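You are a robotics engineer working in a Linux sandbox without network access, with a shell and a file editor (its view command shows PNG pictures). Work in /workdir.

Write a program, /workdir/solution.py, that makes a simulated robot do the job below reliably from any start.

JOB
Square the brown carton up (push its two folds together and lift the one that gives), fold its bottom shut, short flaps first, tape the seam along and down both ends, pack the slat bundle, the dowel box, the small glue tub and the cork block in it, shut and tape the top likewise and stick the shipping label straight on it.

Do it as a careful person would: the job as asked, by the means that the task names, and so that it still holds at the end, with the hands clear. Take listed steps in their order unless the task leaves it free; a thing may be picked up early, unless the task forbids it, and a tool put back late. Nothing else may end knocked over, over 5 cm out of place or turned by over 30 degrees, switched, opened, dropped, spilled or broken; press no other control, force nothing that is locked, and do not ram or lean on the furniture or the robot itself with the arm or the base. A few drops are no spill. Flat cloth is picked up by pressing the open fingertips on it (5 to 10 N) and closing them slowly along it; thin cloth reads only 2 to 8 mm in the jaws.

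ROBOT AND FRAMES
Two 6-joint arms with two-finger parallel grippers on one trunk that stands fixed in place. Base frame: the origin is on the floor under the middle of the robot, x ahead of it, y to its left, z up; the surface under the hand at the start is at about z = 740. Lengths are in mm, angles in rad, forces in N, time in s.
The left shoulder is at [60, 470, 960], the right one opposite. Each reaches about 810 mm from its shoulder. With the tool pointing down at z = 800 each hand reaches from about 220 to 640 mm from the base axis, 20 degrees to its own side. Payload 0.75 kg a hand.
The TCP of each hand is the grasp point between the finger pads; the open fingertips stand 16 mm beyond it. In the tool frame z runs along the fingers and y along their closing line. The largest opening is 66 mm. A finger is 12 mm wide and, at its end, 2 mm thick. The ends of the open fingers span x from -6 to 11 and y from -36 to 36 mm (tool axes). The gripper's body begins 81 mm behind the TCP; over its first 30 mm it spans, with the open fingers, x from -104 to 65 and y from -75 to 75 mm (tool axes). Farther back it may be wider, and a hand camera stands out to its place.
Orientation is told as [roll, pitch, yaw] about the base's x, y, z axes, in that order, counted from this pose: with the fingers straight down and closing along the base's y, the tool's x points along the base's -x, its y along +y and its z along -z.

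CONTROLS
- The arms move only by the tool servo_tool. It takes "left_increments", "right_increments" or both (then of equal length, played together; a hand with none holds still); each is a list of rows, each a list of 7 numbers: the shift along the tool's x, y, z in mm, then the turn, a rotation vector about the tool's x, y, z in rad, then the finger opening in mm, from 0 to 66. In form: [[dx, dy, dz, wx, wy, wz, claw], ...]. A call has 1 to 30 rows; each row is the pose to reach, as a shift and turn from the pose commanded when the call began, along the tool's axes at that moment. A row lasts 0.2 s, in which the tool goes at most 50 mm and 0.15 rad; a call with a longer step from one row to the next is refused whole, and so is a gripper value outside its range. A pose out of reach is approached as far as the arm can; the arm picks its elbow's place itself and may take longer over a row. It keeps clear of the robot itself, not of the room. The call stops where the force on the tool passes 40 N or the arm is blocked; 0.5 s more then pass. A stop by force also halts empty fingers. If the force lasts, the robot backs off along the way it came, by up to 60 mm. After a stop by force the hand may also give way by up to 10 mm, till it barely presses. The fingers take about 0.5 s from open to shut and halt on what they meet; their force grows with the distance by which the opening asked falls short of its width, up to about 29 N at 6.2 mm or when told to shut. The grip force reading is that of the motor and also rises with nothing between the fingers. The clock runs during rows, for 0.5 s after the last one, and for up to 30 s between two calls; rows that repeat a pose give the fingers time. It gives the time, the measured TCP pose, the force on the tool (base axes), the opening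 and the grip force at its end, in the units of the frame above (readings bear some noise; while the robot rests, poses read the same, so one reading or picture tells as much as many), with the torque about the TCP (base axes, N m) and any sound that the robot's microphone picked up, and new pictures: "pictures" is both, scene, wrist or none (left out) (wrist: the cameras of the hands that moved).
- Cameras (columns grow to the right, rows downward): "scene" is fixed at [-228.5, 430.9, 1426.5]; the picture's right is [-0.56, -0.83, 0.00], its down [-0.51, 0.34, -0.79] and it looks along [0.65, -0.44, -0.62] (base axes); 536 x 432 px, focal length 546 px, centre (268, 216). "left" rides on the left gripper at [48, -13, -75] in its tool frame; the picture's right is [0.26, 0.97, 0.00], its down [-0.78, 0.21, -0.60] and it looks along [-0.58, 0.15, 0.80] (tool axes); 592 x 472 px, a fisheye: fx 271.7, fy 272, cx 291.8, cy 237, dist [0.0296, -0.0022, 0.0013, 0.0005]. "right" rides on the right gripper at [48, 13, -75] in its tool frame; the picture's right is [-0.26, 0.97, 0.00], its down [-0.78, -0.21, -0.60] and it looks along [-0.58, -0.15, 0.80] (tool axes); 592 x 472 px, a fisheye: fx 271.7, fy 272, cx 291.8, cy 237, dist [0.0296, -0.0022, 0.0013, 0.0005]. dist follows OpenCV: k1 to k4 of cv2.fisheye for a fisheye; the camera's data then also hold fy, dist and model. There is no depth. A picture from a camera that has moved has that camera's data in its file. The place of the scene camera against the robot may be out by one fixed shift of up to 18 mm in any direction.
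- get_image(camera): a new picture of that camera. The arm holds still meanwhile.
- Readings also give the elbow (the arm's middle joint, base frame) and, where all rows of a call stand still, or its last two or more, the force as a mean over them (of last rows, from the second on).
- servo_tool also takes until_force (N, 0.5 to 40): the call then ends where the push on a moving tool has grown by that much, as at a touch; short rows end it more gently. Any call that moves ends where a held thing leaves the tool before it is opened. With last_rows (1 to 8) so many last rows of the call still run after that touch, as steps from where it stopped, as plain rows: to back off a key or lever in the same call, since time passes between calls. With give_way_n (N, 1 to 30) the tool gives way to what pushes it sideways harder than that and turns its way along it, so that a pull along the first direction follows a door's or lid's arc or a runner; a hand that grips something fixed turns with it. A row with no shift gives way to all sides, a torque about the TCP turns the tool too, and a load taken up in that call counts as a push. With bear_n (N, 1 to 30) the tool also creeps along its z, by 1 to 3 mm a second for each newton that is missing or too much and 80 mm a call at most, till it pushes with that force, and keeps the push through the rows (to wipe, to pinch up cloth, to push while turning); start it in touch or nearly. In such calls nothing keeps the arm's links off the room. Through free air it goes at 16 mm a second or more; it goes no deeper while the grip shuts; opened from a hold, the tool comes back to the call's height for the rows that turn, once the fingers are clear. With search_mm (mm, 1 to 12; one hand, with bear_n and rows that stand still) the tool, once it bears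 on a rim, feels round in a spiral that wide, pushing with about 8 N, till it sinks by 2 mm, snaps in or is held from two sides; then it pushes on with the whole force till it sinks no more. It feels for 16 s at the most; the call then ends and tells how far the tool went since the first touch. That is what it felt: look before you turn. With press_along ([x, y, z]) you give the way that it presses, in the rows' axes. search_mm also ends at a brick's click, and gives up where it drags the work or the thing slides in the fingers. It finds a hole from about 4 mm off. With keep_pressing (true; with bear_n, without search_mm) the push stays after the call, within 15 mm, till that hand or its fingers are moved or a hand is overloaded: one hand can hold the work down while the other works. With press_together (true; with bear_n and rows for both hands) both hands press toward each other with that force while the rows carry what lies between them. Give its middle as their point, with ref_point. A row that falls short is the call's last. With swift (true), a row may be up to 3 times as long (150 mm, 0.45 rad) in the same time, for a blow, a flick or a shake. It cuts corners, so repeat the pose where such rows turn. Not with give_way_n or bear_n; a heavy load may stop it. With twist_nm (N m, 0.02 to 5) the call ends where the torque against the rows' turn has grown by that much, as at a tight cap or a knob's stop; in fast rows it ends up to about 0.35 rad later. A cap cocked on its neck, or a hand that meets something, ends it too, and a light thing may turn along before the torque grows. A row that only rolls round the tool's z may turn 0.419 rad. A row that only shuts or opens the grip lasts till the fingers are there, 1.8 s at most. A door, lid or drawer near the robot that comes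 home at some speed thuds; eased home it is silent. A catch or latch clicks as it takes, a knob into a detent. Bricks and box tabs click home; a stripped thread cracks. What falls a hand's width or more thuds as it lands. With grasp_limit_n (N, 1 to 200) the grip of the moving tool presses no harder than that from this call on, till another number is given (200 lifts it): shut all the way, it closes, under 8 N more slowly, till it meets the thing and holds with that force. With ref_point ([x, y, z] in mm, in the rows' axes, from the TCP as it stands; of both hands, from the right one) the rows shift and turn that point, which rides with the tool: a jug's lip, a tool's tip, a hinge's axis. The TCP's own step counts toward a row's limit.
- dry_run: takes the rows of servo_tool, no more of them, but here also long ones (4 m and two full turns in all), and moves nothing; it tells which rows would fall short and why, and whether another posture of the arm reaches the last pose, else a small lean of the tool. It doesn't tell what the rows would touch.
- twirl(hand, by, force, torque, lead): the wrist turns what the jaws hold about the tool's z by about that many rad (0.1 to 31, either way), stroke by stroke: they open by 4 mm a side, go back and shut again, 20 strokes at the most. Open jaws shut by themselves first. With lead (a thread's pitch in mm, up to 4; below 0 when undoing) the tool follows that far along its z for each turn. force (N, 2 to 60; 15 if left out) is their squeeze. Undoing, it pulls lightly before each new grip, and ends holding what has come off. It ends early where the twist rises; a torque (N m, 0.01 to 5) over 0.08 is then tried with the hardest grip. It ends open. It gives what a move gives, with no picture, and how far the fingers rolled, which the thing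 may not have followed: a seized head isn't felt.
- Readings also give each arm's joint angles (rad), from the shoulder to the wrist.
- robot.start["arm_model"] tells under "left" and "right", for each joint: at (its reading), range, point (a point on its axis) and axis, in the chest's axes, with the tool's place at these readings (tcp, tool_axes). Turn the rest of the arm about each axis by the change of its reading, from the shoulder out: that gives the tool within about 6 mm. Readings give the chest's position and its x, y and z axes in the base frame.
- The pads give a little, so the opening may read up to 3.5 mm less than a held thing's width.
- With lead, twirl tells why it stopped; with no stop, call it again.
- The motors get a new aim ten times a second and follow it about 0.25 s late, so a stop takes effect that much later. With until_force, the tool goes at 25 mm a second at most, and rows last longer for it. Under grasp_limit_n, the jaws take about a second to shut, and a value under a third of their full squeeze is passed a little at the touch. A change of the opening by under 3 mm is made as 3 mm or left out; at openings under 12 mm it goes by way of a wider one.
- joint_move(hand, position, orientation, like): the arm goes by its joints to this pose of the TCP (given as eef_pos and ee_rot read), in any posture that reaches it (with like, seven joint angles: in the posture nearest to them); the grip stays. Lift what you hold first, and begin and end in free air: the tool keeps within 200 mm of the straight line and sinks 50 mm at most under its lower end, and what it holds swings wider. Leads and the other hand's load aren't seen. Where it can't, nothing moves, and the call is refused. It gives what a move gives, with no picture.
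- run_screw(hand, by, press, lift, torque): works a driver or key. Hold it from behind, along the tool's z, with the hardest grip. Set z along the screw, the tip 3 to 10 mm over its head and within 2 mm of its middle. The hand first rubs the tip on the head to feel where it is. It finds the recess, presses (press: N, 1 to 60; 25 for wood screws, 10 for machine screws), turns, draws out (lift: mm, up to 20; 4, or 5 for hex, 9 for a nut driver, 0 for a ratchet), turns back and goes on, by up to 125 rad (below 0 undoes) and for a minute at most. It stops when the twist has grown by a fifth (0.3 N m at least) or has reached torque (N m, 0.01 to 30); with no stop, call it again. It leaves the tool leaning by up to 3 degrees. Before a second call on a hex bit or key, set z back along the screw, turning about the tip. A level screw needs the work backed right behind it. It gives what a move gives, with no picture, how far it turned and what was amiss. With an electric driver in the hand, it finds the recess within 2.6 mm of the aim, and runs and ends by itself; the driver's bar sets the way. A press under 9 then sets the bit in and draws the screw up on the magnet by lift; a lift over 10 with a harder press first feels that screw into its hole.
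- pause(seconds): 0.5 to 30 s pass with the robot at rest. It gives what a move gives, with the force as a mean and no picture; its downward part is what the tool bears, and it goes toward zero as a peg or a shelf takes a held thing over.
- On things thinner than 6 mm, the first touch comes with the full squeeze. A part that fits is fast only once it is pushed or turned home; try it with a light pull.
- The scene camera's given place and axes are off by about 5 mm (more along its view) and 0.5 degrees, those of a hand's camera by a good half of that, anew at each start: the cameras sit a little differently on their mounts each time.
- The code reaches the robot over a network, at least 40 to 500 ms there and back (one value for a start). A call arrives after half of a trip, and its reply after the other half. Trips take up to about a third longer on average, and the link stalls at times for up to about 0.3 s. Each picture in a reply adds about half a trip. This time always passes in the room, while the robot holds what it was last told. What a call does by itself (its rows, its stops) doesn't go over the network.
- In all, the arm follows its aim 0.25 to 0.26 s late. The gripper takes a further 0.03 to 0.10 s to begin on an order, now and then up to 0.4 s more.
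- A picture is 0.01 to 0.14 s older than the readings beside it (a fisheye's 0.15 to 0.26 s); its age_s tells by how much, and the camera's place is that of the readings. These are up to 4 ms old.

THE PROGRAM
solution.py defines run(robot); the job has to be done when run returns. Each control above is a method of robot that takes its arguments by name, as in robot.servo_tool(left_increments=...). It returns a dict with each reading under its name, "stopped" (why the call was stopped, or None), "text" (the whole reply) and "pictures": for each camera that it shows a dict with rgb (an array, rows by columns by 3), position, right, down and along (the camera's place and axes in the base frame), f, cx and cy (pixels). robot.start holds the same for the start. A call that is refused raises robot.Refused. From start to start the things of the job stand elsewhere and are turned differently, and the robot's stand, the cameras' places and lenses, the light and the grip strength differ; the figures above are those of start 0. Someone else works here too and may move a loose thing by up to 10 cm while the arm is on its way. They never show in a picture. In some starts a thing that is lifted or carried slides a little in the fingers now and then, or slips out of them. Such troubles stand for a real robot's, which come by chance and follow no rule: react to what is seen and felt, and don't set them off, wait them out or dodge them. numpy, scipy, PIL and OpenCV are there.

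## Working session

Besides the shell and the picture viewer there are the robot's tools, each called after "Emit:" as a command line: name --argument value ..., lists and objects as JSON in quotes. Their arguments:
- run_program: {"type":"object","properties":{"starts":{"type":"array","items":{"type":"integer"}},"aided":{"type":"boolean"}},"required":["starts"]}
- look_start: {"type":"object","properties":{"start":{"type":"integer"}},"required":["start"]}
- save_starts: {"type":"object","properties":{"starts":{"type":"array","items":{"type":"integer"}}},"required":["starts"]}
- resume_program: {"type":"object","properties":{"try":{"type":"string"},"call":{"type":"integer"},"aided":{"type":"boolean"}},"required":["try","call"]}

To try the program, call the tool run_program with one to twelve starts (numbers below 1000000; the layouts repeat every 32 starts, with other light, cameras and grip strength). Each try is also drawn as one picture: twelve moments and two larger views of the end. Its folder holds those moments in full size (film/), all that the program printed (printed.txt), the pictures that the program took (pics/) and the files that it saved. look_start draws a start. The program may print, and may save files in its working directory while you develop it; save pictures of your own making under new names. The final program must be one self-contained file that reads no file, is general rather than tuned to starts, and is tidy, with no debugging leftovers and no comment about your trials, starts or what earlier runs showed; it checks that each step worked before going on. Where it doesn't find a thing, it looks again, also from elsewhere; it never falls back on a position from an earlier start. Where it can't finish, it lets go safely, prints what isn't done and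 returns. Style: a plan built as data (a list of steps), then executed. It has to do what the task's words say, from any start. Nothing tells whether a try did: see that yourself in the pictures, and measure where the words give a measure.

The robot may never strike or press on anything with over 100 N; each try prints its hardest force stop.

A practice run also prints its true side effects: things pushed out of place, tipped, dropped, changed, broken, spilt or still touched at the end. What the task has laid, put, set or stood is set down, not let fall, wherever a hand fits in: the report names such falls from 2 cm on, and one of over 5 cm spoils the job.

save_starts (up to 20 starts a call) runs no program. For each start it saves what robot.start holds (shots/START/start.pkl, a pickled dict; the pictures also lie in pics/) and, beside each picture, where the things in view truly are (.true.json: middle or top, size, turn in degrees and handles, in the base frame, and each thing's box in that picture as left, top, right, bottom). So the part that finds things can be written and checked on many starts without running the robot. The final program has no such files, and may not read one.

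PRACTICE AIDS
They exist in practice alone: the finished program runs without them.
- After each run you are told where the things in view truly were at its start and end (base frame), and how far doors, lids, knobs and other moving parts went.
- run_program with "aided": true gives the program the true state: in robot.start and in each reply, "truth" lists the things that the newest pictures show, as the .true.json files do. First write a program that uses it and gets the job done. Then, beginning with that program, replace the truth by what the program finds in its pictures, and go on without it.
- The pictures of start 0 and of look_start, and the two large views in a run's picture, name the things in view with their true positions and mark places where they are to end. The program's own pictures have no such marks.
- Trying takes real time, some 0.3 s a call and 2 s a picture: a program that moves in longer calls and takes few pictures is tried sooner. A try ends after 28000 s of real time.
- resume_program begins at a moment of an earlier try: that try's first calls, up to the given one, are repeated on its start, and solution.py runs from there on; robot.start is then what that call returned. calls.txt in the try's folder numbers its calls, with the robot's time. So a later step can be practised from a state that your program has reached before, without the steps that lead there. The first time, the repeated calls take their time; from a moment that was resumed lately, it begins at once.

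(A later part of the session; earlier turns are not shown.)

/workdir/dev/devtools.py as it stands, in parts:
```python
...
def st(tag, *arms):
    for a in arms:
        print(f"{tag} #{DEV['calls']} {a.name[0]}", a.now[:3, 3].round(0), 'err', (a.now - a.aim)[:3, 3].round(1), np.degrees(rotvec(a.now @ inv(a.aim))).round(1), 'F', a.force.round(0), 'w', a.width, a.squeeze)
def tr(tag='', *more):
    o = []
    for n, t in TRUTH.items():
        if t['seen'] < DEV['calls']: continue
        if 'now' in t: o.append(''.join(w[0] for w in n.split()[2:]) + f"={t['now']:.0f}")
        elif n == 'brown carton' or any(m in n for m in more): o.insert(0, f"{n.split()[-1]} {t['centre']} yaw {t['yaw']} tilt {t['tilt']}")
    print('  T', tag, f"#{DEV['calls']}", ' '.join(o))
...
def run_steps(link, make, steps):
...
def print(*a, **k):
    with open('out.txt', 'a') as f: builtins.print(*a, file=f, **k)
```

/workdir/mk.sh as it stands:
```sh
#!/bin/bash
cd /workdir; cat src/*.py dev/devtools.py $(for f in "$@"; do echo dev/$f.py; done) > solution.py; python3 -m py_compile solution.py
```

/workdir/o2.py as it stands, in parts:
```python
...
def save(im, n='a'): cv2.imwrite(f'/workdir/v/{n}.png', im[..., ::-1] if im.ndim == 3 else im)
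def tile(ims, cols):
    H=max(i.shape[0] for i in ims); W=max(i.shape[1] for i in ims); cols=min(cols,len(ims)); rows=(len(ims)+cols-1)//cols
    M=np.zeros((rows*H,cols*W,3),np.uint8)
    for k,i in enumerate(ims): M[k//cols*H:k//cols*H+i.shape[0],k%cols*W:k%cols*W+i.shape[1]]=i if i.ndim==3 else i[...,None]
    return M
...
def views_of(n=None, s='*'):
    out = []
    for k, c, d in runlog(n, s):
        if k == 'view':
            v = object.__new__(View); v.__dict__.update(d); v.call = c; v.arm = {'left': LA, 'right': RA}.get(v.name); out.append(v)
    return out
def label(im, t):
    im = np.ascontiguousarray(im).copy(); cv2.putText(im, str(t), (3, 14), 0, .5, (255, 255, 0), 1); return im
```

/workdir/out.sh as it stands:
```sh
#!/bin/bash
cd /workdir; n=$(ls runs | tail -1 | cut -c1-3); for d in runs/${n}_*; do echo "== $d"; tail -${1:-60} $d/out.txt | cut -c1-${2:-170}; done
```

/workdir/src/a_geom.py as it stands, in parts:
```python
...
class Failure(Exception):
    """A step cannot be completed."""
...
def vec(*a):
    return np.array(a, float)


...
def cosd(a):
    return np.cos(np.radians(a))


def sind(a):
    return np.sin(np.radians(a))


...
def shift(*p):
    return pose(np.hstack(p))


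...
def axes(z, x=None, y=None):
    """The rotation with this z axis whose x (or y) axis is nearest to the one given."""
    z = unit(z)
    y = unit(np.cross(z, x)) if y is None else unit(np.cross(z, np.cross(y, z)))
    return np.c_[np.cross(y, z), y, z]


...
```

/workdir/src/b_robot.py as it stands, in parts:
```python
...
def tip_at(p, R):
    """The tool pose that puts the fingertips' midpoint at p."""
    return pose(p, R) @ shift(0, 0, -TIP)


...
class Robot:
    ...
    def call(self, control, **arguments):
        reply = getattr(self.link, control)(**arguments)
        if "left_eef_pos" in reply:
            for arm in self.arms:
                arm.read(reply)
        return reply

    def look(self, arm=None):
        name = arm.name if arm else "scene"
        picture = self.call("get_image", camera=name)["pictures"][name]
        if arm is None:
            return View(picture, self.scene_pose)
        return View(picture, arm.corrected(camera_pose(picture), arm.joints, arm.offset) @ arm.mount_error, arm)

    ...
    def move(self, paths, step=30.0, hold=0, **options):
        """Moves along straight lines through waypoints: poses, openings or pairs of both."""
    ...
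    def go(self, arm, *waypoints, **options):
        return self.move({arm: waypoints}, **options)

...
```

```bash
cd /workdir && cat src/c_view.py dev/devtools.py dev/x0.py dev/x1.py o2.py mont.py
```

```text
# ---------------------------------------------------------------- cameras

def camera_pose(picture):
    R = np.c_[picture["right"], picture["down"], picture["along"]]
    return pose(picture["position"], from_rotvec(rotvec(R)))


class View:
    """A picture together with its camera's lens and pose."""

    def __init__(self, picture, T, arm=None):
        self.rgb, self.T, self.arm = np.asarray(picture["rgb"], np.uint8), T, arm
        self.focal = vec(picture["f"], picture.get("fy", picture["f"]))
        self.centre = vec(picture["cx"], picture["cy"]) - 0.5
        self.fisheye = np.r_[picture["dist"][::-1], 1] if picture.get("model") == "fisheye" else None
        if arm:
            self.reading, self.joints = camera_pose(picture), arm.joints

    @property
    def eye(self):
        return self.T[:3, 3]

    def project(self, P):
        q = (np.asarray(P, float) - self.eye) @ self.T[:3, :3]
        if self.fisheye is None:
            scale = 1 / np.maximum(q[..., 2], 1e-3)
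        else:
            r = norm(q[..., :2]) + 1e-9
            angle = np.arctan2(r, q[..., 2])
            scale = angle * np.polyval(self.fisheye, angle ** 2) / r
        return self.centre + self.focal * q[..., :2] * scale[..., None]

    def own_rays(self, uv):
        xy = (np.asarray(uv, float) - self.centre) / self.focal
        r = norm(xy)[..., None] + 1e-9
        angle = np.arctan(r)
        if self.fisheye is not None:
            for _ in range(8):
                angle = r / np.polyval(self.fisheye, angle ** 2)
        return np.concatenate([xy / r * np.sin(angle), np.cos(angle)], -1)

    def rays(self, uv):
        return self.own_rays(uv) @ self.T[:3, :3].T

    def on_plane(self, uv, z):
        v = self.rays(uv)
        return self.eye + v * ((z - self.eye[2]) / v[..., 2])[..., None]

    def features(self):
        """Rays (camera axes) and descriptors of corners away from the dark robot."""
        dark = (cv2.GaussianBlur(self.rgb, (0, 0), 1).max(2) < 70).astype(np.uint8)
        dark = cv2.dilate(cv2.morphologyEx(dark, cv2.MORPH_OPEN, np.ones((7, 7))), np.ones((13, 13)))
        sift = cv2.SIFT_create(nfeatures=900, contrastThreshold=0.015)
        spots, codes = sift.detectAndCompute(cv2.cvtColor(self.rgb, cv2.COLOR_RGB2GRAY), 1 - dark)
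        fine = [i for i, spot in enumerate(spots) if spot.size < 9]
        if len(fine) < 2:
            return np.eye(3), np.zeros((3, 128))
        uv = np.array([spots[i].pt for i in fine]) - 0.25
        return self.own_rays(uv), np.sqrt(codes[fine] / codes[fine].sum(1, keepdims=True))


def match_views(views):
    """Pairs of rays that see the same corner, with the numbers of their views."""
    features = [view.features() for view in views]
    pairs = []
    for i, (rays_i, codes_i) in enumerate(features):
        for j, (rays_j, codes_j) in enumerate(features[:i]):
            likeness = codes_i @ codes_j.T
            best = likeness.argmax(1)
            second, first = np.partition(likeness, -2, axis=1)[:, -2:].T
            mutual = likeness.argmax(0)[best] == np.arange(len(best))
            good = mutual & (1 - first < 0.5 * (1 - second)) & (first > 0.93)
            pairs += [(i, j, *a, *b) for a, b in zip(rays_i[good], rays_j[best[good]])]
    pairs = np.reshape(pairs, (-1, 8))
    return pairs[:, 0].astype(int), pairs[:, 1].astype(int), pairs[:, 2:5], pairs[:, 5:]


def calibrate(robot, views):
    """Finds joint offsets and camera mounts that make the views agree; gives the count of matches."""
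    first, second, rays_a, rays_b = match_views(views)
    spread = np.r_[np.tile([1, 1, 1, 3, 2, 3, 2, 2, 4, 0.25, 0.25, 0.25], 2), 12, 12, 12, 0.5, 0.5, 0.5]

    def place(view, x):
        if view.arm is None:
            return robot.scene_pose @ nudge(x[24:])
        y = x[:12] if view.arm is robot.left else x[12:24]
        return view.arm.corrected(view.reading, view.joints, np.radians(y[:6])) @ nudge(y[6:])

    def misses(x):
        T = np.array([place(view, x) for view in views])
        a = np.einsum("nij,nj->ni", T[first, :3, :3], rays_a)
        b = np.einsum("nij,nj->ni", T[second, :3, :3], rays_b)
        base = T[first, :3, 3] - T[second, :3, 3]
        na, nb = np.cross(base, a), np.cross(base, b)
        return 272 * (na * b).sum(1) / np.sqrt((na ** 2 + nb ** 2).sum(1) + 1)

    x = np.zeros(len(spread))
    for scale in (20, 10, 5, 3, 2, 1.2, 0.8, 0.6, 0.5, 0.5, 0.5, 0.5):
        miss = misses(x)
        J = np.array([misses(x + 0.01 * e) - miss for e in np.eye(len(x))]).T / 0.01
        JW = J.T / (scale ** 2 + miss ** 2) / 4
        x -= np.linalg.solve(JW @ J + np.diag(spread ** -2.0), JW @ miss + x / spread ** 2)
    agreed = abs(misses(x)) < 0.8
    for view, T in [(view, place(view, x)) for view in views]:
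        view.T = T
    robot.scene_pose = robot.scene_pose @ nudge(x[24:])
    for arm, y in zip(robot.arms, (x[:12], x[12:24])):
        arm.q = arm.q - arm.offset + np.radians(y[:6])
        arm.offset, arm.mount_error, arm.aim, arm.sent = np.radians(y[:6]), nudge(y[6:]), arm.fk(arm.q), arm.q
    seen = np.bincount(np.r_[first[agreed], second[agreed]], minlength=len(views))
    print("cal", x.round(2), seen, np.median(abs(miss)))  #dev
    return min(sum(n for n, view in zip(seen, views) if view.arm is arm) for arm in robot.arms)



import pickle, os, glob, time, traceback
np.set_printoptions(precision=2, suppress=True, linewidth=200)
LOG = []; TRUTH = {}; DEV = dict(calls=0, quiet=True, time=0)
_call = Robot.call
def _devcall(self, control, **a):
    r = _call(self, control, **a)
    DEV['calls'] += 1
    DEV['time'] = r.get('time', DEV['time'])
    for t in r.get('truth') or []: TRUTH[t['name']] = dict(t, seen=DEV['calls'])
    extra = [l for l in r['text'].split('\n') if not l.startswith(('left_', 'right_', 'time', 'chest', 'taken', 'stops so far', 'left joints', 'right joints'))]
    extra += [l for l in r['text'].split('\n') if l.startswith(('left_', 'right_')) and l.split(':')[0].split('_', 1)[1] not in ('eef_pos', 'ee_rot', 'contact_force', 'mean force', 'ft_torque', 'width', 'gripper_force', 'joint angles', 'elbow')]
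    if extra or r['stopped']: print('  !', DEV['calls'], r['stopped'], extra)
    return r
Robot.call = _devcall
_play = Robot.play
def _devplay(self, tracks, **o):
    before = {a.name: a.q for a in tracks}
    r = _play(self, tracks, **o)
    LOG.append(('play', DEV['calls'], {a.name: dict(q0=before[a.name], rows=np.array([x[0] for x in tracks[a]]), trim=a.trim.copy(), q=a.joints + a.offset, now=a.now, aim=a.aim, force=a.force, torque=a.torque, width=a.width, stopped=r) for a in tracks}))
    return r
Robot.play = _devplay
_look = Robot.look
def _devlook(self, arm=None):
    v = _look(self, arm)
    LOG.append(('view', DEV['calls'], dict({k: x for k, x in vars(v).items() if k != 'arm'}, name=arm.name if arm else 'scene', truth=dict(TRUTH), step=DEV.get('step'), hands={a.name: (a.now, a.joints + a.offset, a.width) for a in self.arms})))
    return v
Robot.look = _devlook
def st(tag, *arms):
    for a in arms:
        print(f"{tag} #{DEV['calls']} {a.name[0]}", a.now[:3, 3].round(0), 'err', (a.now - a.aim)[:3, 3].round(1), np.degrees(rotvec(a.now @ inv(a.aim))).round(1), 'F', a.force.round(0), 'w', a.width, a.squeeze)
def tr(tag='', *more):
    o = []
    for n, t in TRUTH.items():
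        if t['seen'] < DEV['calls']: continue
        if 'now' in t: o.append(''.join(w[0] for w in n.split()[2:]) + f"={t['now']:.0f}")
        elif n == 'brown carton' or any(m in n for m in more): o.insert(0, f"{n.split()[-1]} {t['centre']} yaw {t['yaw']} tilt {t['tilt']}")
    print('  T', tag, f"#{DEV['calls']}", ' '.join(o))
def dump_state(job):
    link = job.bot.link; job.bot.link = None
    try: s = pickle.dumps(_flat(job))
    finally: job.bot.link = link
    return s
def _flat(o, memo=None):
    memo = {} if memo is None else memo
    if type(o).__name__ in globals() and hasattr(o, '__dict__') and type(o) is globals()[type(o).__name__]:
        if id(o) in memo: return ('@ref', id(o))
        memo[id(o)] = 1; return ('@obj', id(o), type(o).__name__, {k: _flat(v, memo) for k, v in vars(o).items()})
    if isinstance(o, dict): return ('@dict', [(_flat(k, memo), _flat(v, memo)) for k, v in o.items()])
    if isinstance(o, (list, tuple)): return ('@seq', type(o), [_flat(v, memo) for v in o])
    return o
def _unflat(o, memo):
    if not isinstance(o, tuple): return o
    if o[0] == '@ref': return memo[o[1]]
    if o[0] == '@dict': return {_unflat(k, memo): _unflat(v, memo) for k, v in o[1]}
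    if o[0] == '@seq': return o[1](_unflat(v, memo) for v in o[2])
    x = memo[o[1]] = object.__new__(globals()[o[2]])
    for k, v in o[3].items(): x.__dict__[k] = _unflat(v, memo)
    return x
def checkpoint(job, name):
    pickle.dump((dump_state(job), DEV['calls'], dict(TRUTH), name), open(f"ck_{DEV['time']:.1f}_{job.bot.right.reading[0, 3]:.0f}.pkl", 'wb'))
    print(f"CK {name} call {DEV['calls']} t={DEV['time']:.0f}")
def restore(link):
    """job and the name of the last finished step, if this is a resumed try"""
    for t in link.start.get('truth') or []: TRUTH[t['name']] = dict(t, seen=0)
    if link.start['time'] < 0.3: return None, None
    fs = [(abs(float(f.split('_')[-2]) - link.start['time']) + abs(float(f.split('_')[-1][:-4]) - link.start['right_eef_pos'][0]) // 2, -os.path.getmtime(f), f) for f in glob.glob('/workdir/runs/*/ck_*.pkl') if f.split('/')[-2].split('start')[1].split('_')[0] == os.getcwd().split('start')[1].split('_')[0]]
    f = min(fs); s, DEV['calls'], t, name = pickle.load(open(f[2], 'rb')); print('restored', f[2][14:], name, round(f[0], 2))
    for k, v in t.items(): TRUTH.setdefault(k, v)
    job = _unflat(pickle.loads(s), {}); job.bot.link = link
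    for a in job.bot.arms: a.read(link.start)
    return job, name
def run_steps(link, make, steps):
    job, done = restore(link)
    if job is None: job = make(link)
    names = [s.__name__ for s in steps]
    try:
        for s in steps[names.index(done) + 1 if done else 0:]:
            DEV['step'] = s.__name__; s(job); checkpoint(job, s.__name__)
    except Exception: print(traceback.format_exc()[-900:])
    finally: pickle.dump(LOG, open('log.pkl', 'wb'))
import builtins
def print(*a, **k):
    with open('out.txt', 'a') as f: builtins.print(*a, file=f, **k)
class Job:
    def __init__(s, link): s.bot = Robot(link)
SURVEY = [[0.77, -0.03, 1.59, -0.14, 0.86, 0.88], [1.37, -0.2, 2.03, -1.02, 1.28, -1.73], [-0.17, 0.7, 0.85, 0.93, 1.87, -1.22], [-0.09, 0.35, 1.66, 1.17, 1.0, -1.04],
          [-0.44, -0.2, 2.4, 1.33, 1.08, -1.23], [-0.15, 0.55, 1.68, 1.53, 1.42, 1.19], [0.7, 0.15, 1.98, 1.29, -0.57, 2.6], [0.45, 0.1, 2.22, -1.01, -0.53, 2.23]]
HOME = vec(0.15, -0.26, 2.0, 0, 1.2, 0.14)
def cal(j):
    b = j.bot; views = []
    for a in b.arms: b.jump(a, HOME)
    views.append(b.look())
    for q in SURVEY:
        b.swing({a: [vec(*q)] for a in b.arms}, hold=3); st('v', *b.arms)
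        views += [b.look(a) for a in b.arms]
    b.swing({a: [HOME] for a in b.arms}, hold=2); st('home', *b.arms)
    t = time.process_time(); calibrate(b, views); print('cpu', time.process_time() - t)
def square(j):
    b = j.bot; L, R = b.arms
    RR = lambda t: axes(vec(0, sind(t), -cosd(t)), x=-X)
    RL = RR(-45)
    b.move({L: [(tip_at(vec(433, 235, 850), RL), 0), tip_at(vec(433, 228, 755), RL)], R: [(tip_at(vec(433, -205, 880), RR(15)), 0), tip_at(vec(433, -200, 760), RR(15))]}, hold=2)
    b.move({L: [tip_at(vec(433, 226, 741), RL)] * 2, R: [tip_at(vec(433, -198, 746), RR(15)), tip_at(vec(433, -152, 746), RR(15))]}, step=6, hold=2)
    st('c', L, R); b.look(L); tr()
    for y in (-140, -130, -120):
        b.go(R, tip_at(vec(433, y, 747), RR(15)), step=4, hold=3); st(y, L, R); b.look(R); tr(y)
    for z in (755, 765, 780):
        b.go(R, tip_at(vec(433, y, z), RR(15)), step=4, hold=3); st(z, L, R); b.look(R); tr(z)
    if TRUTH['brown carton right wall']['now'] < 5: b.look(L); raise Failure('no')
    c = vec(433, 10, 744)
    for a in (25, 45, 70, 90):
        b.go(R, tip_at(c + (138 - a / 8) * vec(0, -cosd(a), sind(a)), RR(15 + a / 2)), step=8, hold=1); st(a, R); b.look(); tr(a)
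def release(j):
    b = j.bot; L, R = b.arms
    b.go(R, shift(0, -100, 0) @ R.aim, step=10); b.look(); tr()
    b.call('pause', seconds=10); b.look(); tr()
def run(link): run_steps(link, Job, [cal, square, release])
import glob, pickle, os, json, sys
for f in sorted(glob.glob('/workdir/src/*.py')): exec(compile(open(f).read(), f, 'exec'))
np.set_printoptions(precision=2, suppress=True, linewidth=200)
def shot(s):
    d = pickle.load(open(f'/workdir/shots/{s}/start.pkl', 'rb')); th = {}
    for c in ['scene', 'left', 'right']:
        for t in json.load(open(f'/workdir/shots/{s}/pics/000_{c}.true.json'))['things']: th.setdefault(t['name'], dict(t))
    return d, th
def rundir(n=None, s='*'):
    if n is None: n = max(int(d.split('_')[0]) for d in os.listdir('/workdir/runs'))
    return sorted(glob.glob(f"/workdir/runs/{int(n):03d}_start{s}") or glob.glob(f"/workdir/runs/{int(n):03d}_*"))[0]
def runlog(n=None, s='*'): return pickle.load(open(rundir(n, s) + '/log.pkl', 'rb'))
def save(im, n='a'): cv2.imwrite(f'/workdir/v/{n}.png', im[..., ::-1] if im.ndim == 3 else im)
def tile(ims, cols):
    H=max(i.shape[0] for i in ims); W=max(i.shape[1] for i in ims); cols=min(cols,len(ims)); rows=(len(ims)+cols-1)//cols
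    M=np.zeros((rows*H,cols*W,3),np.uint8)
    for k,i in enumerate(ims): M[k//cols*H:k//cols*H+i.shape[0],k%cols*W:k%cols*W+i.shape[1]]=i if i.ndim==3 else i[...,None]
    return M
_d = shot(15)[0]; LA, RA = Arm('left', _d), Arm('right', _d)
def views_of(n=None, s='*'):
    out = []
    for k, c, d in runlog(n, s):
        if k == 'view':
            v = object.__new__(View); v.__dict__.update(d); v.call = c; v.arm = {'left': LA, 'right': RA}.get(v.name); out.append(v)
    return out
def label(im, t):
    im = np.ascontiguousarray(im).copy(); cv2.putText(im, str(t), (3, 14), 0, .5, (255, 255, 0), 1); return im
import sys, cv2, numpy as np
# usage: mont.py out cols scale files...
out, cols, sc = sys.argv[1], int(sys.argv[2]), float(sys.argv[3])
ims=[]
for f in sys.argv[4:]:
    crop=None
    if ':' in f: f,c=f.split(':'); crop=[int(x) for x in c.split(',')]
    im=cv2.imread(f)
    if crop: im=im[crop[1]:crop[3],crop[0]:crop[2]]
    im=cv2.resize(im,None,fx=sc,fy=sc,interpolation=cv2.INTER_CUBIC if sc>1 else cv2.INTER_AREA)
    cv2.putText(im,f.split('/')[-1][:-4],(3,14),0,.5,(0,255,255),1); ims.append(im)
H=max(i.shape[0] for i in ims); W=max(i.shape[1] for i in ims)
rows=(len(ims)+cols-1)//cols
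M=np.zeros((rows*H,cols*W,3),np.uint8)
for k,i in enumerate(ims): M[k//cols*H:k//cols*H+i.shape[0],k%cols*W:k%cols*W+i.shape[1]]=i
cv2.imwrite(out,M)
```

Emit:
look_start --start 15

```text
time: 0.0
left_eef_pos: [447.7, 264.0, 976.7]
left_ee_rot: [0.012, 0.019, 0.0]
left_contact_force: [-0.5, -0.5, 0.2]
left_ft_torque: [-0.01, -0.02, 0.0]
left_width: 66.0
left_gripper_force: 0.1
left_joint angles: [0.489, 0.311, 0.0, 1.431, 0.0, 1.422, 0.487]
left_elbow: [191.0, 400.1, 1228.0]
right_eef_pos: [343.1, -78.8, 1006.1]
right_ee_rot: [-0.016, 0.016, 0.009]
right_contact_force: [0.9, -0.6, 0.0]
right_ft_torque: [0.02, 0.0, 0.01]
right_width: 66.0
right_gripper_force: 0.0
right_joint angles: [0.942, 0.463, 0.0, 1.098, 0.003, 1.604, 0.934]
right_elbow: [170.0, -318.9, 1202.1]
chest position: [0.1, -0.0, 960.0]
chest axes: [[1.0, 0.0004, 0.0], [-0.0004, 1.0, 0.0], [0.0, 0.0, 1.0]]
pictures: runs/011_start15/pics/000_scene.png, runs/011_start15/pics/000_right.png, runs/011_start15/pics/000_left.png
```

```bash
cd /workdir && cat shots/15/pics/000_scene.true.json | python3 -c "
import json,sys
d=json.load(sys.stdin)
for t in d['things']: print(t)
print([k for k in d])"; ls runs; ls runs/009*/ runs/009*/pics
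```

```text
{'name': 'brown carton', 'centre': [433.0, 75.0, 742.0], 'size': [220.0, 91.0, 4.0], 'yaw': -90.0, 'tilt': 0, 'foot_top_z': [740.0, 743.0], 'box': [251, 234, 291, 247]}
{'name': 'slat bundle', 'centre': [451.0, 364.0, 755.0], 'size': [140.0, 46.0, 30.0], 'yaw': -178.0, 'tilt': 0, 'foot_top_z': [740.0, 770.0], 'box': [188, 267, 263, 312]}
{'name': 'brown carton inside', 'top': [393.0, 75.0, 818.0], 'size': [208.0, 138.0], 'yaw': -90.0}
{'name': 'dowel box', 'centre': [431.0, 476.0, 757.0], 'size': [85.0, 52.0, 34.0], 'yaw': 71.0, 'tilt': 0, 'foot_top_z': [740.0, 774.0], 'box': [180, 307, 234, 360]}
{'name': 'small glue tub', 'centre': [609.0, 54.0, 757.0], 'size': [55.0, 55.0, 34.0], 'yaw': 3.0, 'tilt': 0, 'foot_top_z': [740.0, 774.0], 'box': [214, 171, 236, 195]}
{'name': 'cork block', 'centre': [610.0, 206.0, 754.0], 'size': [90.0, 50.0, 28.0], 'yaw': 98.0, 'tilt': 0, 'foot_top_z': [740.0, 768.0], 'box': [176, 203, 212, 240]}
{'name': 'shipping label', 'centre': [493.0, -445.0, 815.0], 'size': [76.0, 114.0, 0.0], 'yaw': -90.0, 'tilt': 0, 'foot_top_z': [814.0, 816.0], 'box': [323, 74, 356, 87]}
{'name': 'brown carton back bottom flap', 'centre': [349.0, -75.0, 751.0], 'handles': [[319.0, -110.0, 751.0]], 'moves': 'turns', 'axis': [0.0, -1.0, 0.0], 'pivot': [387.0, -75.0, 751.0], 'now': 0.0, 'shut_open': [90.0, 0.0], 'box': [315, 156, 372, 212]}
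{'name': 'brown carton back wall', 'centre': [433.0, -75.0, 751.0], 'moves': 'turns', 'axis': [-1.0, 0.0, 0.0], 'pivot': [433.0, -185.0, 749.0], 'now': 178.0, 'shut_open': [90.0, 0.0], 'box': [278, 148, 344, 205]}
{'name': 'brown carton left wall', 'centre': [433.0, 110.0, 748.0], 'moves': 'turns', 'axis': [-1.0, 0.0, 0.0], 'pivot': [433.0, 35.0, 749.0], 'now': 2.0, 'shut_open': [90.0, 0.0], 'box': [253, 195, 313, 245]}
{'name': 'brown carton left top flap', 'centre': [513.0, 110.0, 748.0], 'handles': [[543.0, 110.0, 748.0]], 'moves': 'turns', 'axis': [0.0, 1.0, -0.03], 'pivot': [475.0, 110.0, 748.0], 'now': 0.0, 'shut_open': [90.0, 0.0], 'box': [223, 187, 279, 234]}
{'name': 'brown carton left bottom flap', 'centre': [353.0, 110.0, 748.0], 'handles': [[323.0, 86.0, 749.0]], 'moves': 'turns', 'axis': [0.0, -1.0, 0.03], 'pivot': [391.0, 110.0, 748.0], 'now': 0.0, 'shut_open': [90.0, 0.0], 'box': [289, 204, 343, 254]}
{'name': 'brown carton front bottom flap', 'centre': [349.0, 75.0, 742.0], 'handles': [[319.0, 111.0, 742.0]], 'moves': 'turns', 'axis': [0.0, 1.0, 0.0], 'pivot': [387.0, 75.0, 742.0], 'now': 0.0, 'shut_open': [90.0, 0.0], 'box': [291, 199, 354, 256]}
{'name': 'brown carton back top flap', 'centre': [517.0, -75.0, 751.0], 'handles': [[547.0, -75.0, 751.0]], 'moves': 'turns', 'axis': [0.0, 1.0, 0.0], 'pivot': [479.0, -75.0, 751.0], 'now': 0.0, 'shut_open': [90.0, 0.0], 'box': [250, 142, 310, 194]}
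{'name': 'brown carton front top flap', 'centre': [517.0, 75.0, 742.0], 'handles': [[547.0, 75.0, 742.0]], 'moves': 'turns', 'axis': [0.0, -1.0, 0.0], 'pivot': [479.0, 75.0, 742.0], 'now': 0.0, 'shut_open': [90.0, 0.0], 'box': [222, 187, 278, 234]}
{'name': 'red tape gun', 'centre': [462.0, -291.0, 769.0], 'size': [307.0, 125.0, 58.0], 'yaw': 10.0, 'tilt': 0, 'foot_top_z': [740.0, 798.0], 'handles': [[373.0, -324.0, 769.0]], 'box': [279, 99, 345, 142]}
['time_s', 'things']
003_start15
004_start15
005_start15
005_start24
006_start15
007_start15
007_start7
008_start15
009_start15
010_start15
011_start15
runs/009_start15/:
calls.txt
ck_71.1_485.pkl
ck_84.4_486.pkl
film
film.png
log.pkl
out.txt
pics
printed.txt
solution.py

runs/009_start15/pics:
043_right.json
043_right.png
045_scene.json
045_scene.png
047_scene.json
047_scene.png
049_scene.json
049_scene.png
051_scene.json
051_scene.png
053_scene.json
053_scene.png
055_scene.json
055_scene.png
057_scene.json
057_scene.png
060_scene.json
060_scene.png
```

View /workdir/runs/009_start15/film.png

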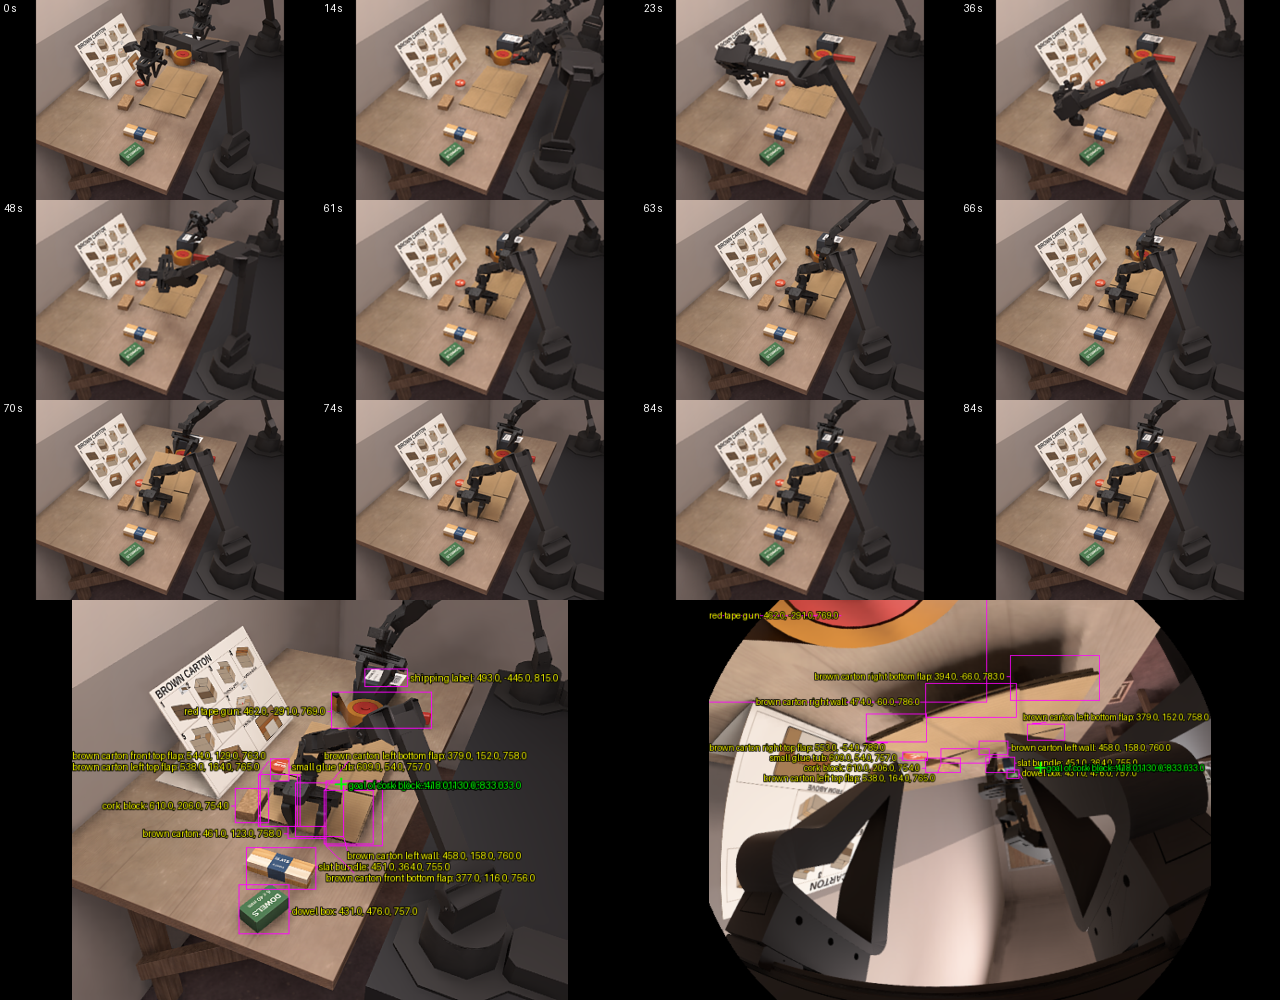

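```bash
cd /workdir && cat runs/009_start15/out.txt | cut -c1-200; tail -32 runs/009_start15/solution.py; rm -f v/a.png; python3 mont.py v/a.png 3 1 runs/011_start15/pics/000_scene.png runs/011_start15/pics/000_left.png runs/011_start15/pics/000_right.png
```

```text
restored 008_start15/ck_53.2_372.pkl cal 0.0
c #32 l [437. 197. 760.] err [ 3.7 12.   1.7] [1.1 0.5 1.2] F [-10.  14.   9.] w 49.7 0.0
c #32 r [ 431. -186.  759.] err [ 1.4 -6.  -0.5] [-0.6 -0.  -0.2] F [-7. -9.  4.] w 50.1 0.5
  T  #33 carton [432.0, 85.0, 742.0] yaw -89.0 tilt 0 lbf=0 lw=2 ltf=0 bbf=0 bw=178 rtf=-0 rw=2 rbf=-0
5 #34 r [ 432. -187.  768.] err [ 1.9 -6.9 -4.2] [-0.7  0.2 -0.2] F [ 6.  2. -4.] w 49.9 0.1
  T 5 #35 carton [432.0, 85.0, 744.0] yaw -89.0 tilt 1 lbf=0 lw=2 ltf=0 bbf=0 bw=178 rtf=-0 rw=2 rbf=-0
10 #36 r [ 433. -186.  781.] err [ 2.5 -8.2 -2.8] [-0.5  0.3 -0.4] F [ 8.  1. -4.] w 49.9 0.0
  T 10 #37 carton [432.0, 85.0, 748.0] yaw -89.0 tilt 3 lbf=0 lw=2 ltf=0 bbf=0 bw=178 rtf=-0 rw=2 rbf=-0
25 #38 r [ 437. -185.  812.] err [  7.4 -17.3  -5.6] [-1.1  0.1 -0.6] F [ 6. -4. -2.] w 49.9 0.0
  T 25 #39 carton [434.0, 86.0, 758.0] yaw -89.0 tilt 8 lbf=0 lw=2 ltf=0 bw=178 ftf=0 rtf=-0 rw=2 rbf=-0
45 #40 r [ 449. -174.  849.] err [ 19.1 -33.8  -4.6] [-1.6 -0.4 -2.5] F [ -1. -15.   0.] w 49.9 0.1
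  T 45 #41 carton [441.0, 94.0, 769.0] yaw -87.0 tilt 14 lbf=0 lw=2 ltf=0 fbf=0 bw=178 ftf=0 rtf=-0 rw=2 rbf=-0
70 #42 r [ 469. -144.  879.] err [ 39.1 -51.3  -1.5] [-1.6 -1.6 -5.1] F [ -6. -30.  12.] w 49.7 0.2
  T 70 #43 carton [456.0, 120.0, 779.0] yaw -86.0 tilt 20 lbf=0 lw=2 ltf=0 fbf=0 bw=178 ftf=0 rtf=-0 rw=2 rbf=-0
  ! 44 stopped in row 4 (right hand): the arm was blocked (hand on something outside); the commanded pose is now the measured one ['stopped in row 4 (right hand): the arm was blocked (hand on somethin
90 #44 r [ 477. -138.  876.] err [0. 0. 0.] [0. 0. 0.] F [ 7.  3. -3.] w 49.9 0.0
  T 90 #45 carton [461.0, 128.0, 778.0] yaw -86.0 tilt 19 lbf=0 lw=2 ltf=0 fbf=0 bw=178 ftf=0 rtf=-0 rw=2 rbf=-0
CK square call 45 t=71
  T  #47 carton [461.0, 123.0, 758.0] yaw -86.0 tilt 8 lbf=-1 lw=2 ltf=-3 fbf=2 ftf=3 rtf=-0 rw=2 rbf=-0
  T  #49 carton [461.0, 123.0, 758.0] yaw -86.0 tilt 8 lbf=-1 lw=2 ltf=-3 fbf=2 ftf=3 rtf=-0 rw=2 rbf=-0
CK release call 49 t=84
import builtins
def print(*a, **k):
    with open('out.txt', 'a') as f: builtins.print(*a, file=f, **k)
class Job:
    def __init__(s, link): s.bot = Robot(link)
SURVEY = [[0.77, -0.03, 1.59, -0.14, 0.86, 0.88], [1.37, -0.2, 2.03, -1.02, 1.28, -1.73], [-0.17, 0.7, 0.85, 0.93, 1.87, -1.22], [-0.09, 0.35, 1.66, 1.17, 1.0, -1.04],
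          [-0.44, -0.2, 2.4, 1.33, 1.08, -1.23], [-0.15, 0.55, 1.68, 1.53, 1.42, 1.19], [0.7, 0.15, 1.98, 1.29, -0.57, 2.6], [0.45, 0.1, 2.22, -1.01, -0.53, 2.23]]
HOME = vec(0.15, -0.26, 2.0, 0, 1.2, 0.14)
def cal(j):
    b = j.bot; views = []
    for a in b.arms: b.jump(a, HOME)
    views.append(b.look())
    for q in SURVEY:
        b.swing({a: [vec(*q)] for a in b.arms}, hold=3); st('v', *b.arms)
        views += [b.look(a) for a in b.arms]
    b.swing({a: [HOME] for a in b.arms}, hold=2); st('home', *b.arms)
    t = time.process_time(); calibrate(b, views); print('cpu', time.process_time() - t)
def square(j):
    b = j.bot; L, R = b.arms
    RR = lambda t: axes(vec(0, sind(t), -cosd(t)), x=vec(0, -1, -1))
    RL = axes(vec(0, 0.3, -1), x=-Y)
    b.move({L: [(tip_at(vec(433, 215, 850), RL), 50), tip_at(vec(433, 208, 755), RL)], R: [(tip_at(vec(430, -205, 880), RR(12)), 50), tip_at(vec(430, -200, 760), RR(12))]}, hold=2)
    b.move({L: [tip_at(vec(433, 206, 743), RL), tip_at(vec(433, 190, 743), RL)], R: [tip_at(vec(430, -198, 744), RR(12)), tip_at(vec(430, -177, 744), RR(12))]}, step=4, hold=2)
    st('c', L, R); b.look(R); tr()
    c = vec(430, -35, 744)
    for a in (5, 10, 25, 45, 70, 90):
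        b.go(R, tip_at(c + (142 - a / 8) * vec(0, -cosd(a), sind(a)), RR(12 + a / 2)), step=8, hold=1); st(a, R); b.look(); tr(a)
def release(j):
    b = j.bot; L, R = b.arms
    b.go(R, shift(0, -100, 0) @ R.aim, step=10); b.look(); tr()
    b.call('pause', seconds=10); b.look(); tr()
def run(link): run_steps(link, Job, [cal, square, release])
```

View /workdir/v/a.png

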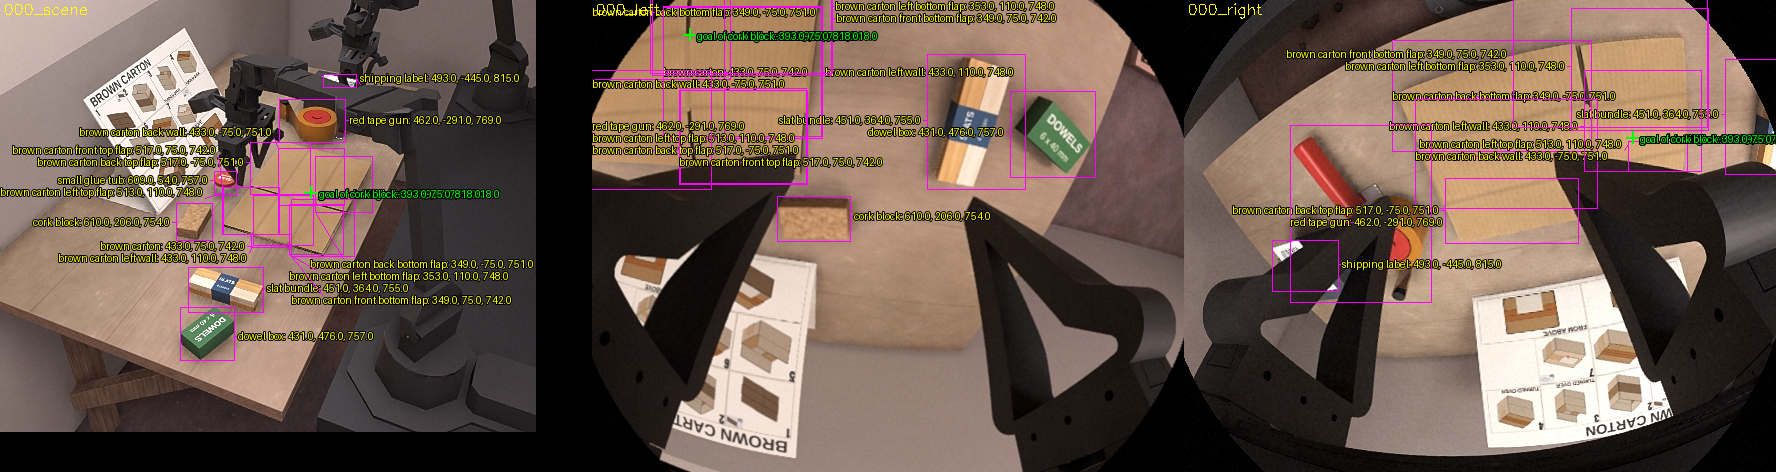

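```bash
cd /workdir && cat > dev/x1.py <<'EOF'
def square(j):
    b = j.bot; L, R = b.arms
    RR = lambda t: axes(vec(0, sind(t), -cosd(t)), x=-X)
    RL = RR(-30)
    b.move({L: [(tip_at(vec(433, 215, 850), RL), 0), tip_at(vec(433, 208, 755), RL)], R: [(tip_at(vec(433, -205, 880), RR(15)), 0), tip_at(vec(433, -200, 760), RR(15))]}, hold=2)
    b.move({L: [tip_at(vec(433, 206, 741), RL)] * 2, R: [tip_at(vec(433, -198, 747), RR(15)), tip_at(vec(433, -168, 747), RR(15))]}, step=6, hold=2)
    st('c', L, R); b.look(L); tr()
    for d in (8, 16, 24):
        b.move({R: [tip_at(vec(433, -168 + d, 748), RR(15))], L: [tip_at(vec(433, 206 - d, 740), RL)]}, step=4, hold=3); st(d, L, R); b.look(R); tr(d)
    y = -168 + d
    for z in (755, 765, 780):
        b.go(R, tip_at(vec(433, y, z), RR(15)), step=4, hold=3); st(z, L, R); b.look(R); tr(z)
    if TRUTH['brown carton right wall']['now'] < 5: b.look(L); raise Failure('no')
    c = vec(433, -15, 744)
    for a in (25, 45, 70, 90):
        b.go(R, tip_at(c + (138 - a / 8) * vec(0, -cosd(a), sind(a)), RR(15 + a / 2)), step=8, hold=1); st(a, R); b.look(); tr(a)
def release(j):
    b = j.bot; L, R = b.arms
    b.go(R, shift(0, -100, 0) @ R.aim, step=10); b.look(); tr()
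    b.call('pause', seconds=10); b.look(); tr()
def run(link): run_steps(link, Job, [cal, square, release])
EOF
./mk.sh x0 x1
```

```text
(no output)
```

Emit:
resume_program --try "008_start15" --call 30 --aided true

```text
start 15: the program ran to its end; ended at 70 s after 16 calls; force stops 0; side effects: pk carton is still touched; pk carton back is still touched; picture: runs/012_start15/film.png
truly, at the start (base frame, mm): brown carton middle [433.0, 75.0, 742.0], turned -90.0 degrees; slat bundle middle [451.0, 364.0, 755.0], turned -178.0 degrees; brown carton inside top [393.0, 75.0, 818.0], turned -90.0 degrees; dowel box middle [431.0, 476.0, 757.0], turned 71.0 degrees; small glue tub middle [609.0, 54.0, 757.0], turned 3.0 degrees; cork block middle [610.0, 206.0, 754.0], turned 98.0 degrees; shipping label middle [493.0, -445.0, 815.0], turned -90.0 degrees; brown carton back bottom flap middle [349.0, -75.0, 751.0], turned to 0.0 degrees (shut 90.0, open 0.0); brown carton back wall middle [433.0, -75.0, 751.0], turned to 178.0 degrees (shut 90.0, open 0.0); brown carton left wall middle [433.0, 110.0, 748.0], turned to 2.0 degrees (shut 90.0, open 0.0); brown carton left top flap middle [513.0, 110.0, 748.0], turned to 0.0 degrees (shut 90.0, open 0.0); brown carton left bottom flap middle [353.0, 110.0, 748.0], turned to 0.0 degrees (shut 90.0, open 0.0); brown carton front bottom flap middle [349.0, 75.0, 742.0], turned to 0.0 degrees (shut 90.0, open 0.0); brown carton back top flap middle [517.0, -75.0, 751.0], turned to 0.0 degrees (shut 90.0, open 0.0); brown carton front top flap middle [517.0, 75.0, 742.0], turned to 0.0 degrees (shut 90.0, open 0.0); red tape gun middle [462.0, -291.0, 769.0], turned 10.0 degrees
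truly, at the end (base frame, mm): brown carton middle [443.0, 99.0, 752.0], turned -90.0 degrees; slat bundle middle [451.0, 364.0, 755.0], turned -178.0 degrees; brown carton inside top [404.0, 104.0, 829.0], turned -90.0 degrees; dowel box middle [431.0, 476.0, 757.0], turned 71.0 degrees; small glue tub middle [609.0, 54.0, 757.0], turned 3.0 degrees; cork block middle [610.0, 206.0, 754.0], turned 98.0 degrees; shipping label middle [493.0, -445.0, 815.0], turned -90.0 degrees; brown carton right wall middle [444.0, -85.0, 767.0], turned to 2.0 degrees (shut 90.0, open 0.0); brown carton left wall middle [443.0, 135.0, 757.0], turned to 2.0 degrees (shut 90.0, open 0.0); brown carton left bottom flap middle [363.0, 135.0, 757.0], turned to 0.0 degrees (shut 90.0, open 0.0); brown carton right bottom flap middle [364.0, -85.0, 767.0], turned to -0.0 degrees (shut 90.0, open 0.0); brown carton back wall middle [443.0, -50.0, 771.0], turned to 178.0 degrees (shut 90.0, open 0.0); brown carton left top flap middle [523.0, 135.0, 756.0], turned to 0.0 degrees (shut 90.0, open 0.0); red tape gun middle [462.0, -291.0, 769.0], turned 10.0 degrees; brown carton front bottom flap middle [359.0, 99.0, 753.0], turned to 0.0 degrees (shut 90.0, open 0.0); brown carton back bottom flap middle [360.0, -50.0, 772.0], turned to 0.0 degrees (shut 90.0, open 0.0)
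truly, parts that move: brown carton back bottom flap turns from 90 (shut) to 0 (open) degrees: 0 at the start, 0 to 0 on the way, 0 at the end; brown carton back wall turns from 90 (shut) to 0 (open) degrees: 178 at the start, 178 to 178 on the way, 178 at the end; brown carton left wall turns from 90 (shut) to 0 (open) degrees: 2 at the start, 2 to 2 on the way, 2 at the end; brown carton left top flap turns from 90 (shut) to 0 (open) degrees: 0 at the start, 0 to 0 on the way, 0 at the end; brown carton left bottom flap turns from 90 (shut) to 0 (open) degrees: 0 at the start, 0 to 0 on the way, 0 at the end; brown carton front bottom flap turns from 90 (shut) to 0 (open) degrees: 0 at the start, 0 to 0 on the way, 0 at the end; brown carton back top flap turns from 90 (shut) to 0 (open) degrees: 0 at the start, 0 to 0 on the way, 0 at the end; brown carton front top flap turns from 90 (shut) to 0 (open) degrees: 0 at the start, 0 to 0 on the way, 0 at the end
```

```bash
cd /workdir && ./out.sh 60
```

```text
== runs/012_start15
restored 008_start15/ck_53.2_372.pkl cal 0.0
c #32 l [432. 215. 756.] err [-0.7  0.6  1.4] [ 0.   0.2 -0.3] F [-5.  4.  5.] w 0.0 25.1
c #32 r [ 433. -173.  761.] err [-0.1 -0.4 -1.1] [-0.  -0.1 -0.2] F [-6. -5.  2.] w 0.0 25.2
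  T  #33 carton [434.0, 99.0, 742.0] yaw -90.0 tilt 0 lbf=0 lw=2 rbf=-0 rw=2 ltf=0 bbf=0 bw=178 btf=0
8 #34 l [436. 213. 756.] err [3.1 7.5 2.6] [ 0.  -0.1  0.4] F [-10.  10.  10.] w 0.0 25.1
8 #34 r [ 435. -171.  762.] err [ 1.8 -7.1 -1.6] [-0.7  0.1 -0.3] F [-6. -9.  3.] w 0.0 25.4
  T 8 #35 carton [437.0, 100.0, 742.0] yaw -90.0 tilt 0 lbf=0 lw=2 rbf=-0 rw=2 ltf=0 bbf=0 fbf=0 bw=178
16 #36 l [439. 213. 756.] err [ 5.9 15.   2.4] [ 0.1 -0.1  1. ] F [-10.  15.  15.] w 0.0 25.0
16 #36 r [ 438. -172.  761.] err [  4.7 -15.7  -2.3] [-1.2  0.2 -0.8] F [ -9. -15.   7.] w 0.0 24.5
  T 16 #37 carton [440.0, 99.0, 742.0] yaw -90.0 tilt 0 lbf=0 lw=2 rbf=-0 rw=2 ltf=0 bbf=0 fbf=0 bw=178
24 #38 l [442. 212. 756.] err [ 8.7 22.4  2.3] [0.4 0.1 1.6] F [-16.  21.  19.] w 0.0 24.7
24 #38 r [ 442. -172.  759.] err [  8.9 -23.8  -4.1] [-1.9  0.4 -1.2] F [ -8. -18.   7.] w 0.0 25.0
  T 24 #39 carton [443.0, 99.0, 744.0] yaw -90.0 tilt 1 lbf=0 lw=2 rbf=-0 rw=2 ltf=0 bbf=0 fbf=0 bw=178
755 #40 l [442. 212. 756.] err [ 8.6 22.4  2.3] [0.5 0.  1.6] F [-17.  21.  20.] w 0.0 24.7
755 #40 r [ 441. -172.  762.] err [  7.9 -23.9  -8.9] [-2.   0.9 -1.2] F [ -0. -13.  -6.] w 0.0 24.9
  T 755 #41 carton [442.0, 99.0, 744.0] yaw -90.0 tilt 1 lbf=0 lw=2 rbf=-0 rw=2 ltf=0 bbf=0 fbf=0 bw=178
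765 #42 l [442. 212. 756.] err [ 8.7 22.3  2.3] [0.5 0.  1.6] F [-15.  22.  20.] w 0.0 24.4
765 #42 r [ 442. -172.  772.] err [  8.7 -23.5  -8.8] [-1.9  0.7 -1.2] F [  1. -11.  -5.] w 0.0 24.6
  T 765 #43 carton [443.0, 99.0, 747.0] yaw -90.0 tilt 1 lbf=0 lw=2 rbf=-0 rw=2 ltf=0 bbf=0 fbf=0 bw=178
780 #44 l [442. 212. 756.] err [ 8.8 22.2  2.3] [0.5 0.  1.6] F [-14.  20.  18.] w 0.0 25.3
780 #44 r [ 443. -171.  789.] err [ 10.4 -22.8  -6.1] [-1.6  0.5 -1.6] F [  2. -10.  -4.] w 0.0 25.1
  T 780 #45 carton [443.0, 99.0, 752.0] yaw -90.0 tilt 4 lbf=0 lw=2 rbf=-0 rw=2 ltf=0 bbf=0 fbf=0 bw=178
Traceback (most recent call last):
  File "solution.py", line 530, in run_steps
    DEV['step'] = s.__name__; s(job); checkpoint(job, s.__name__)
                              ~^^^^^
  File "solution.py", line 562, in square
    if TRUTH['brown carton right wall']['now'] < 5: b.look(L); raise Failure('no')
                                                               ^^^^^^^^^^^^^^^^^^^
<run_path>.Failure: no
```

```bash
cd /workdir && ls runs/012*/pics; rm -f v/a.png; python3 - <<'EOF'
from o2 import *
vs=views_of(12)
ims=[label(cv2.resize(v.rgb[120:360,150:450],None,fx=2,fy=2,interpolation=cv2.INTER_CUBIC),f"{v.call}{v.name}") for v in vs]
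save(tile([ims[0],ims[3],ims[-2],ims[-1]],2))
EOF
```

```text
044_left.json
044_left.png
046_right.json
046_right.png
048_right.json
048_right.png
050_right.json
050_right.png
053_right.json
053_right.png
055_right.json
055_right.png
058_right.json
058_right.png
059_left.json
059_left.png
```

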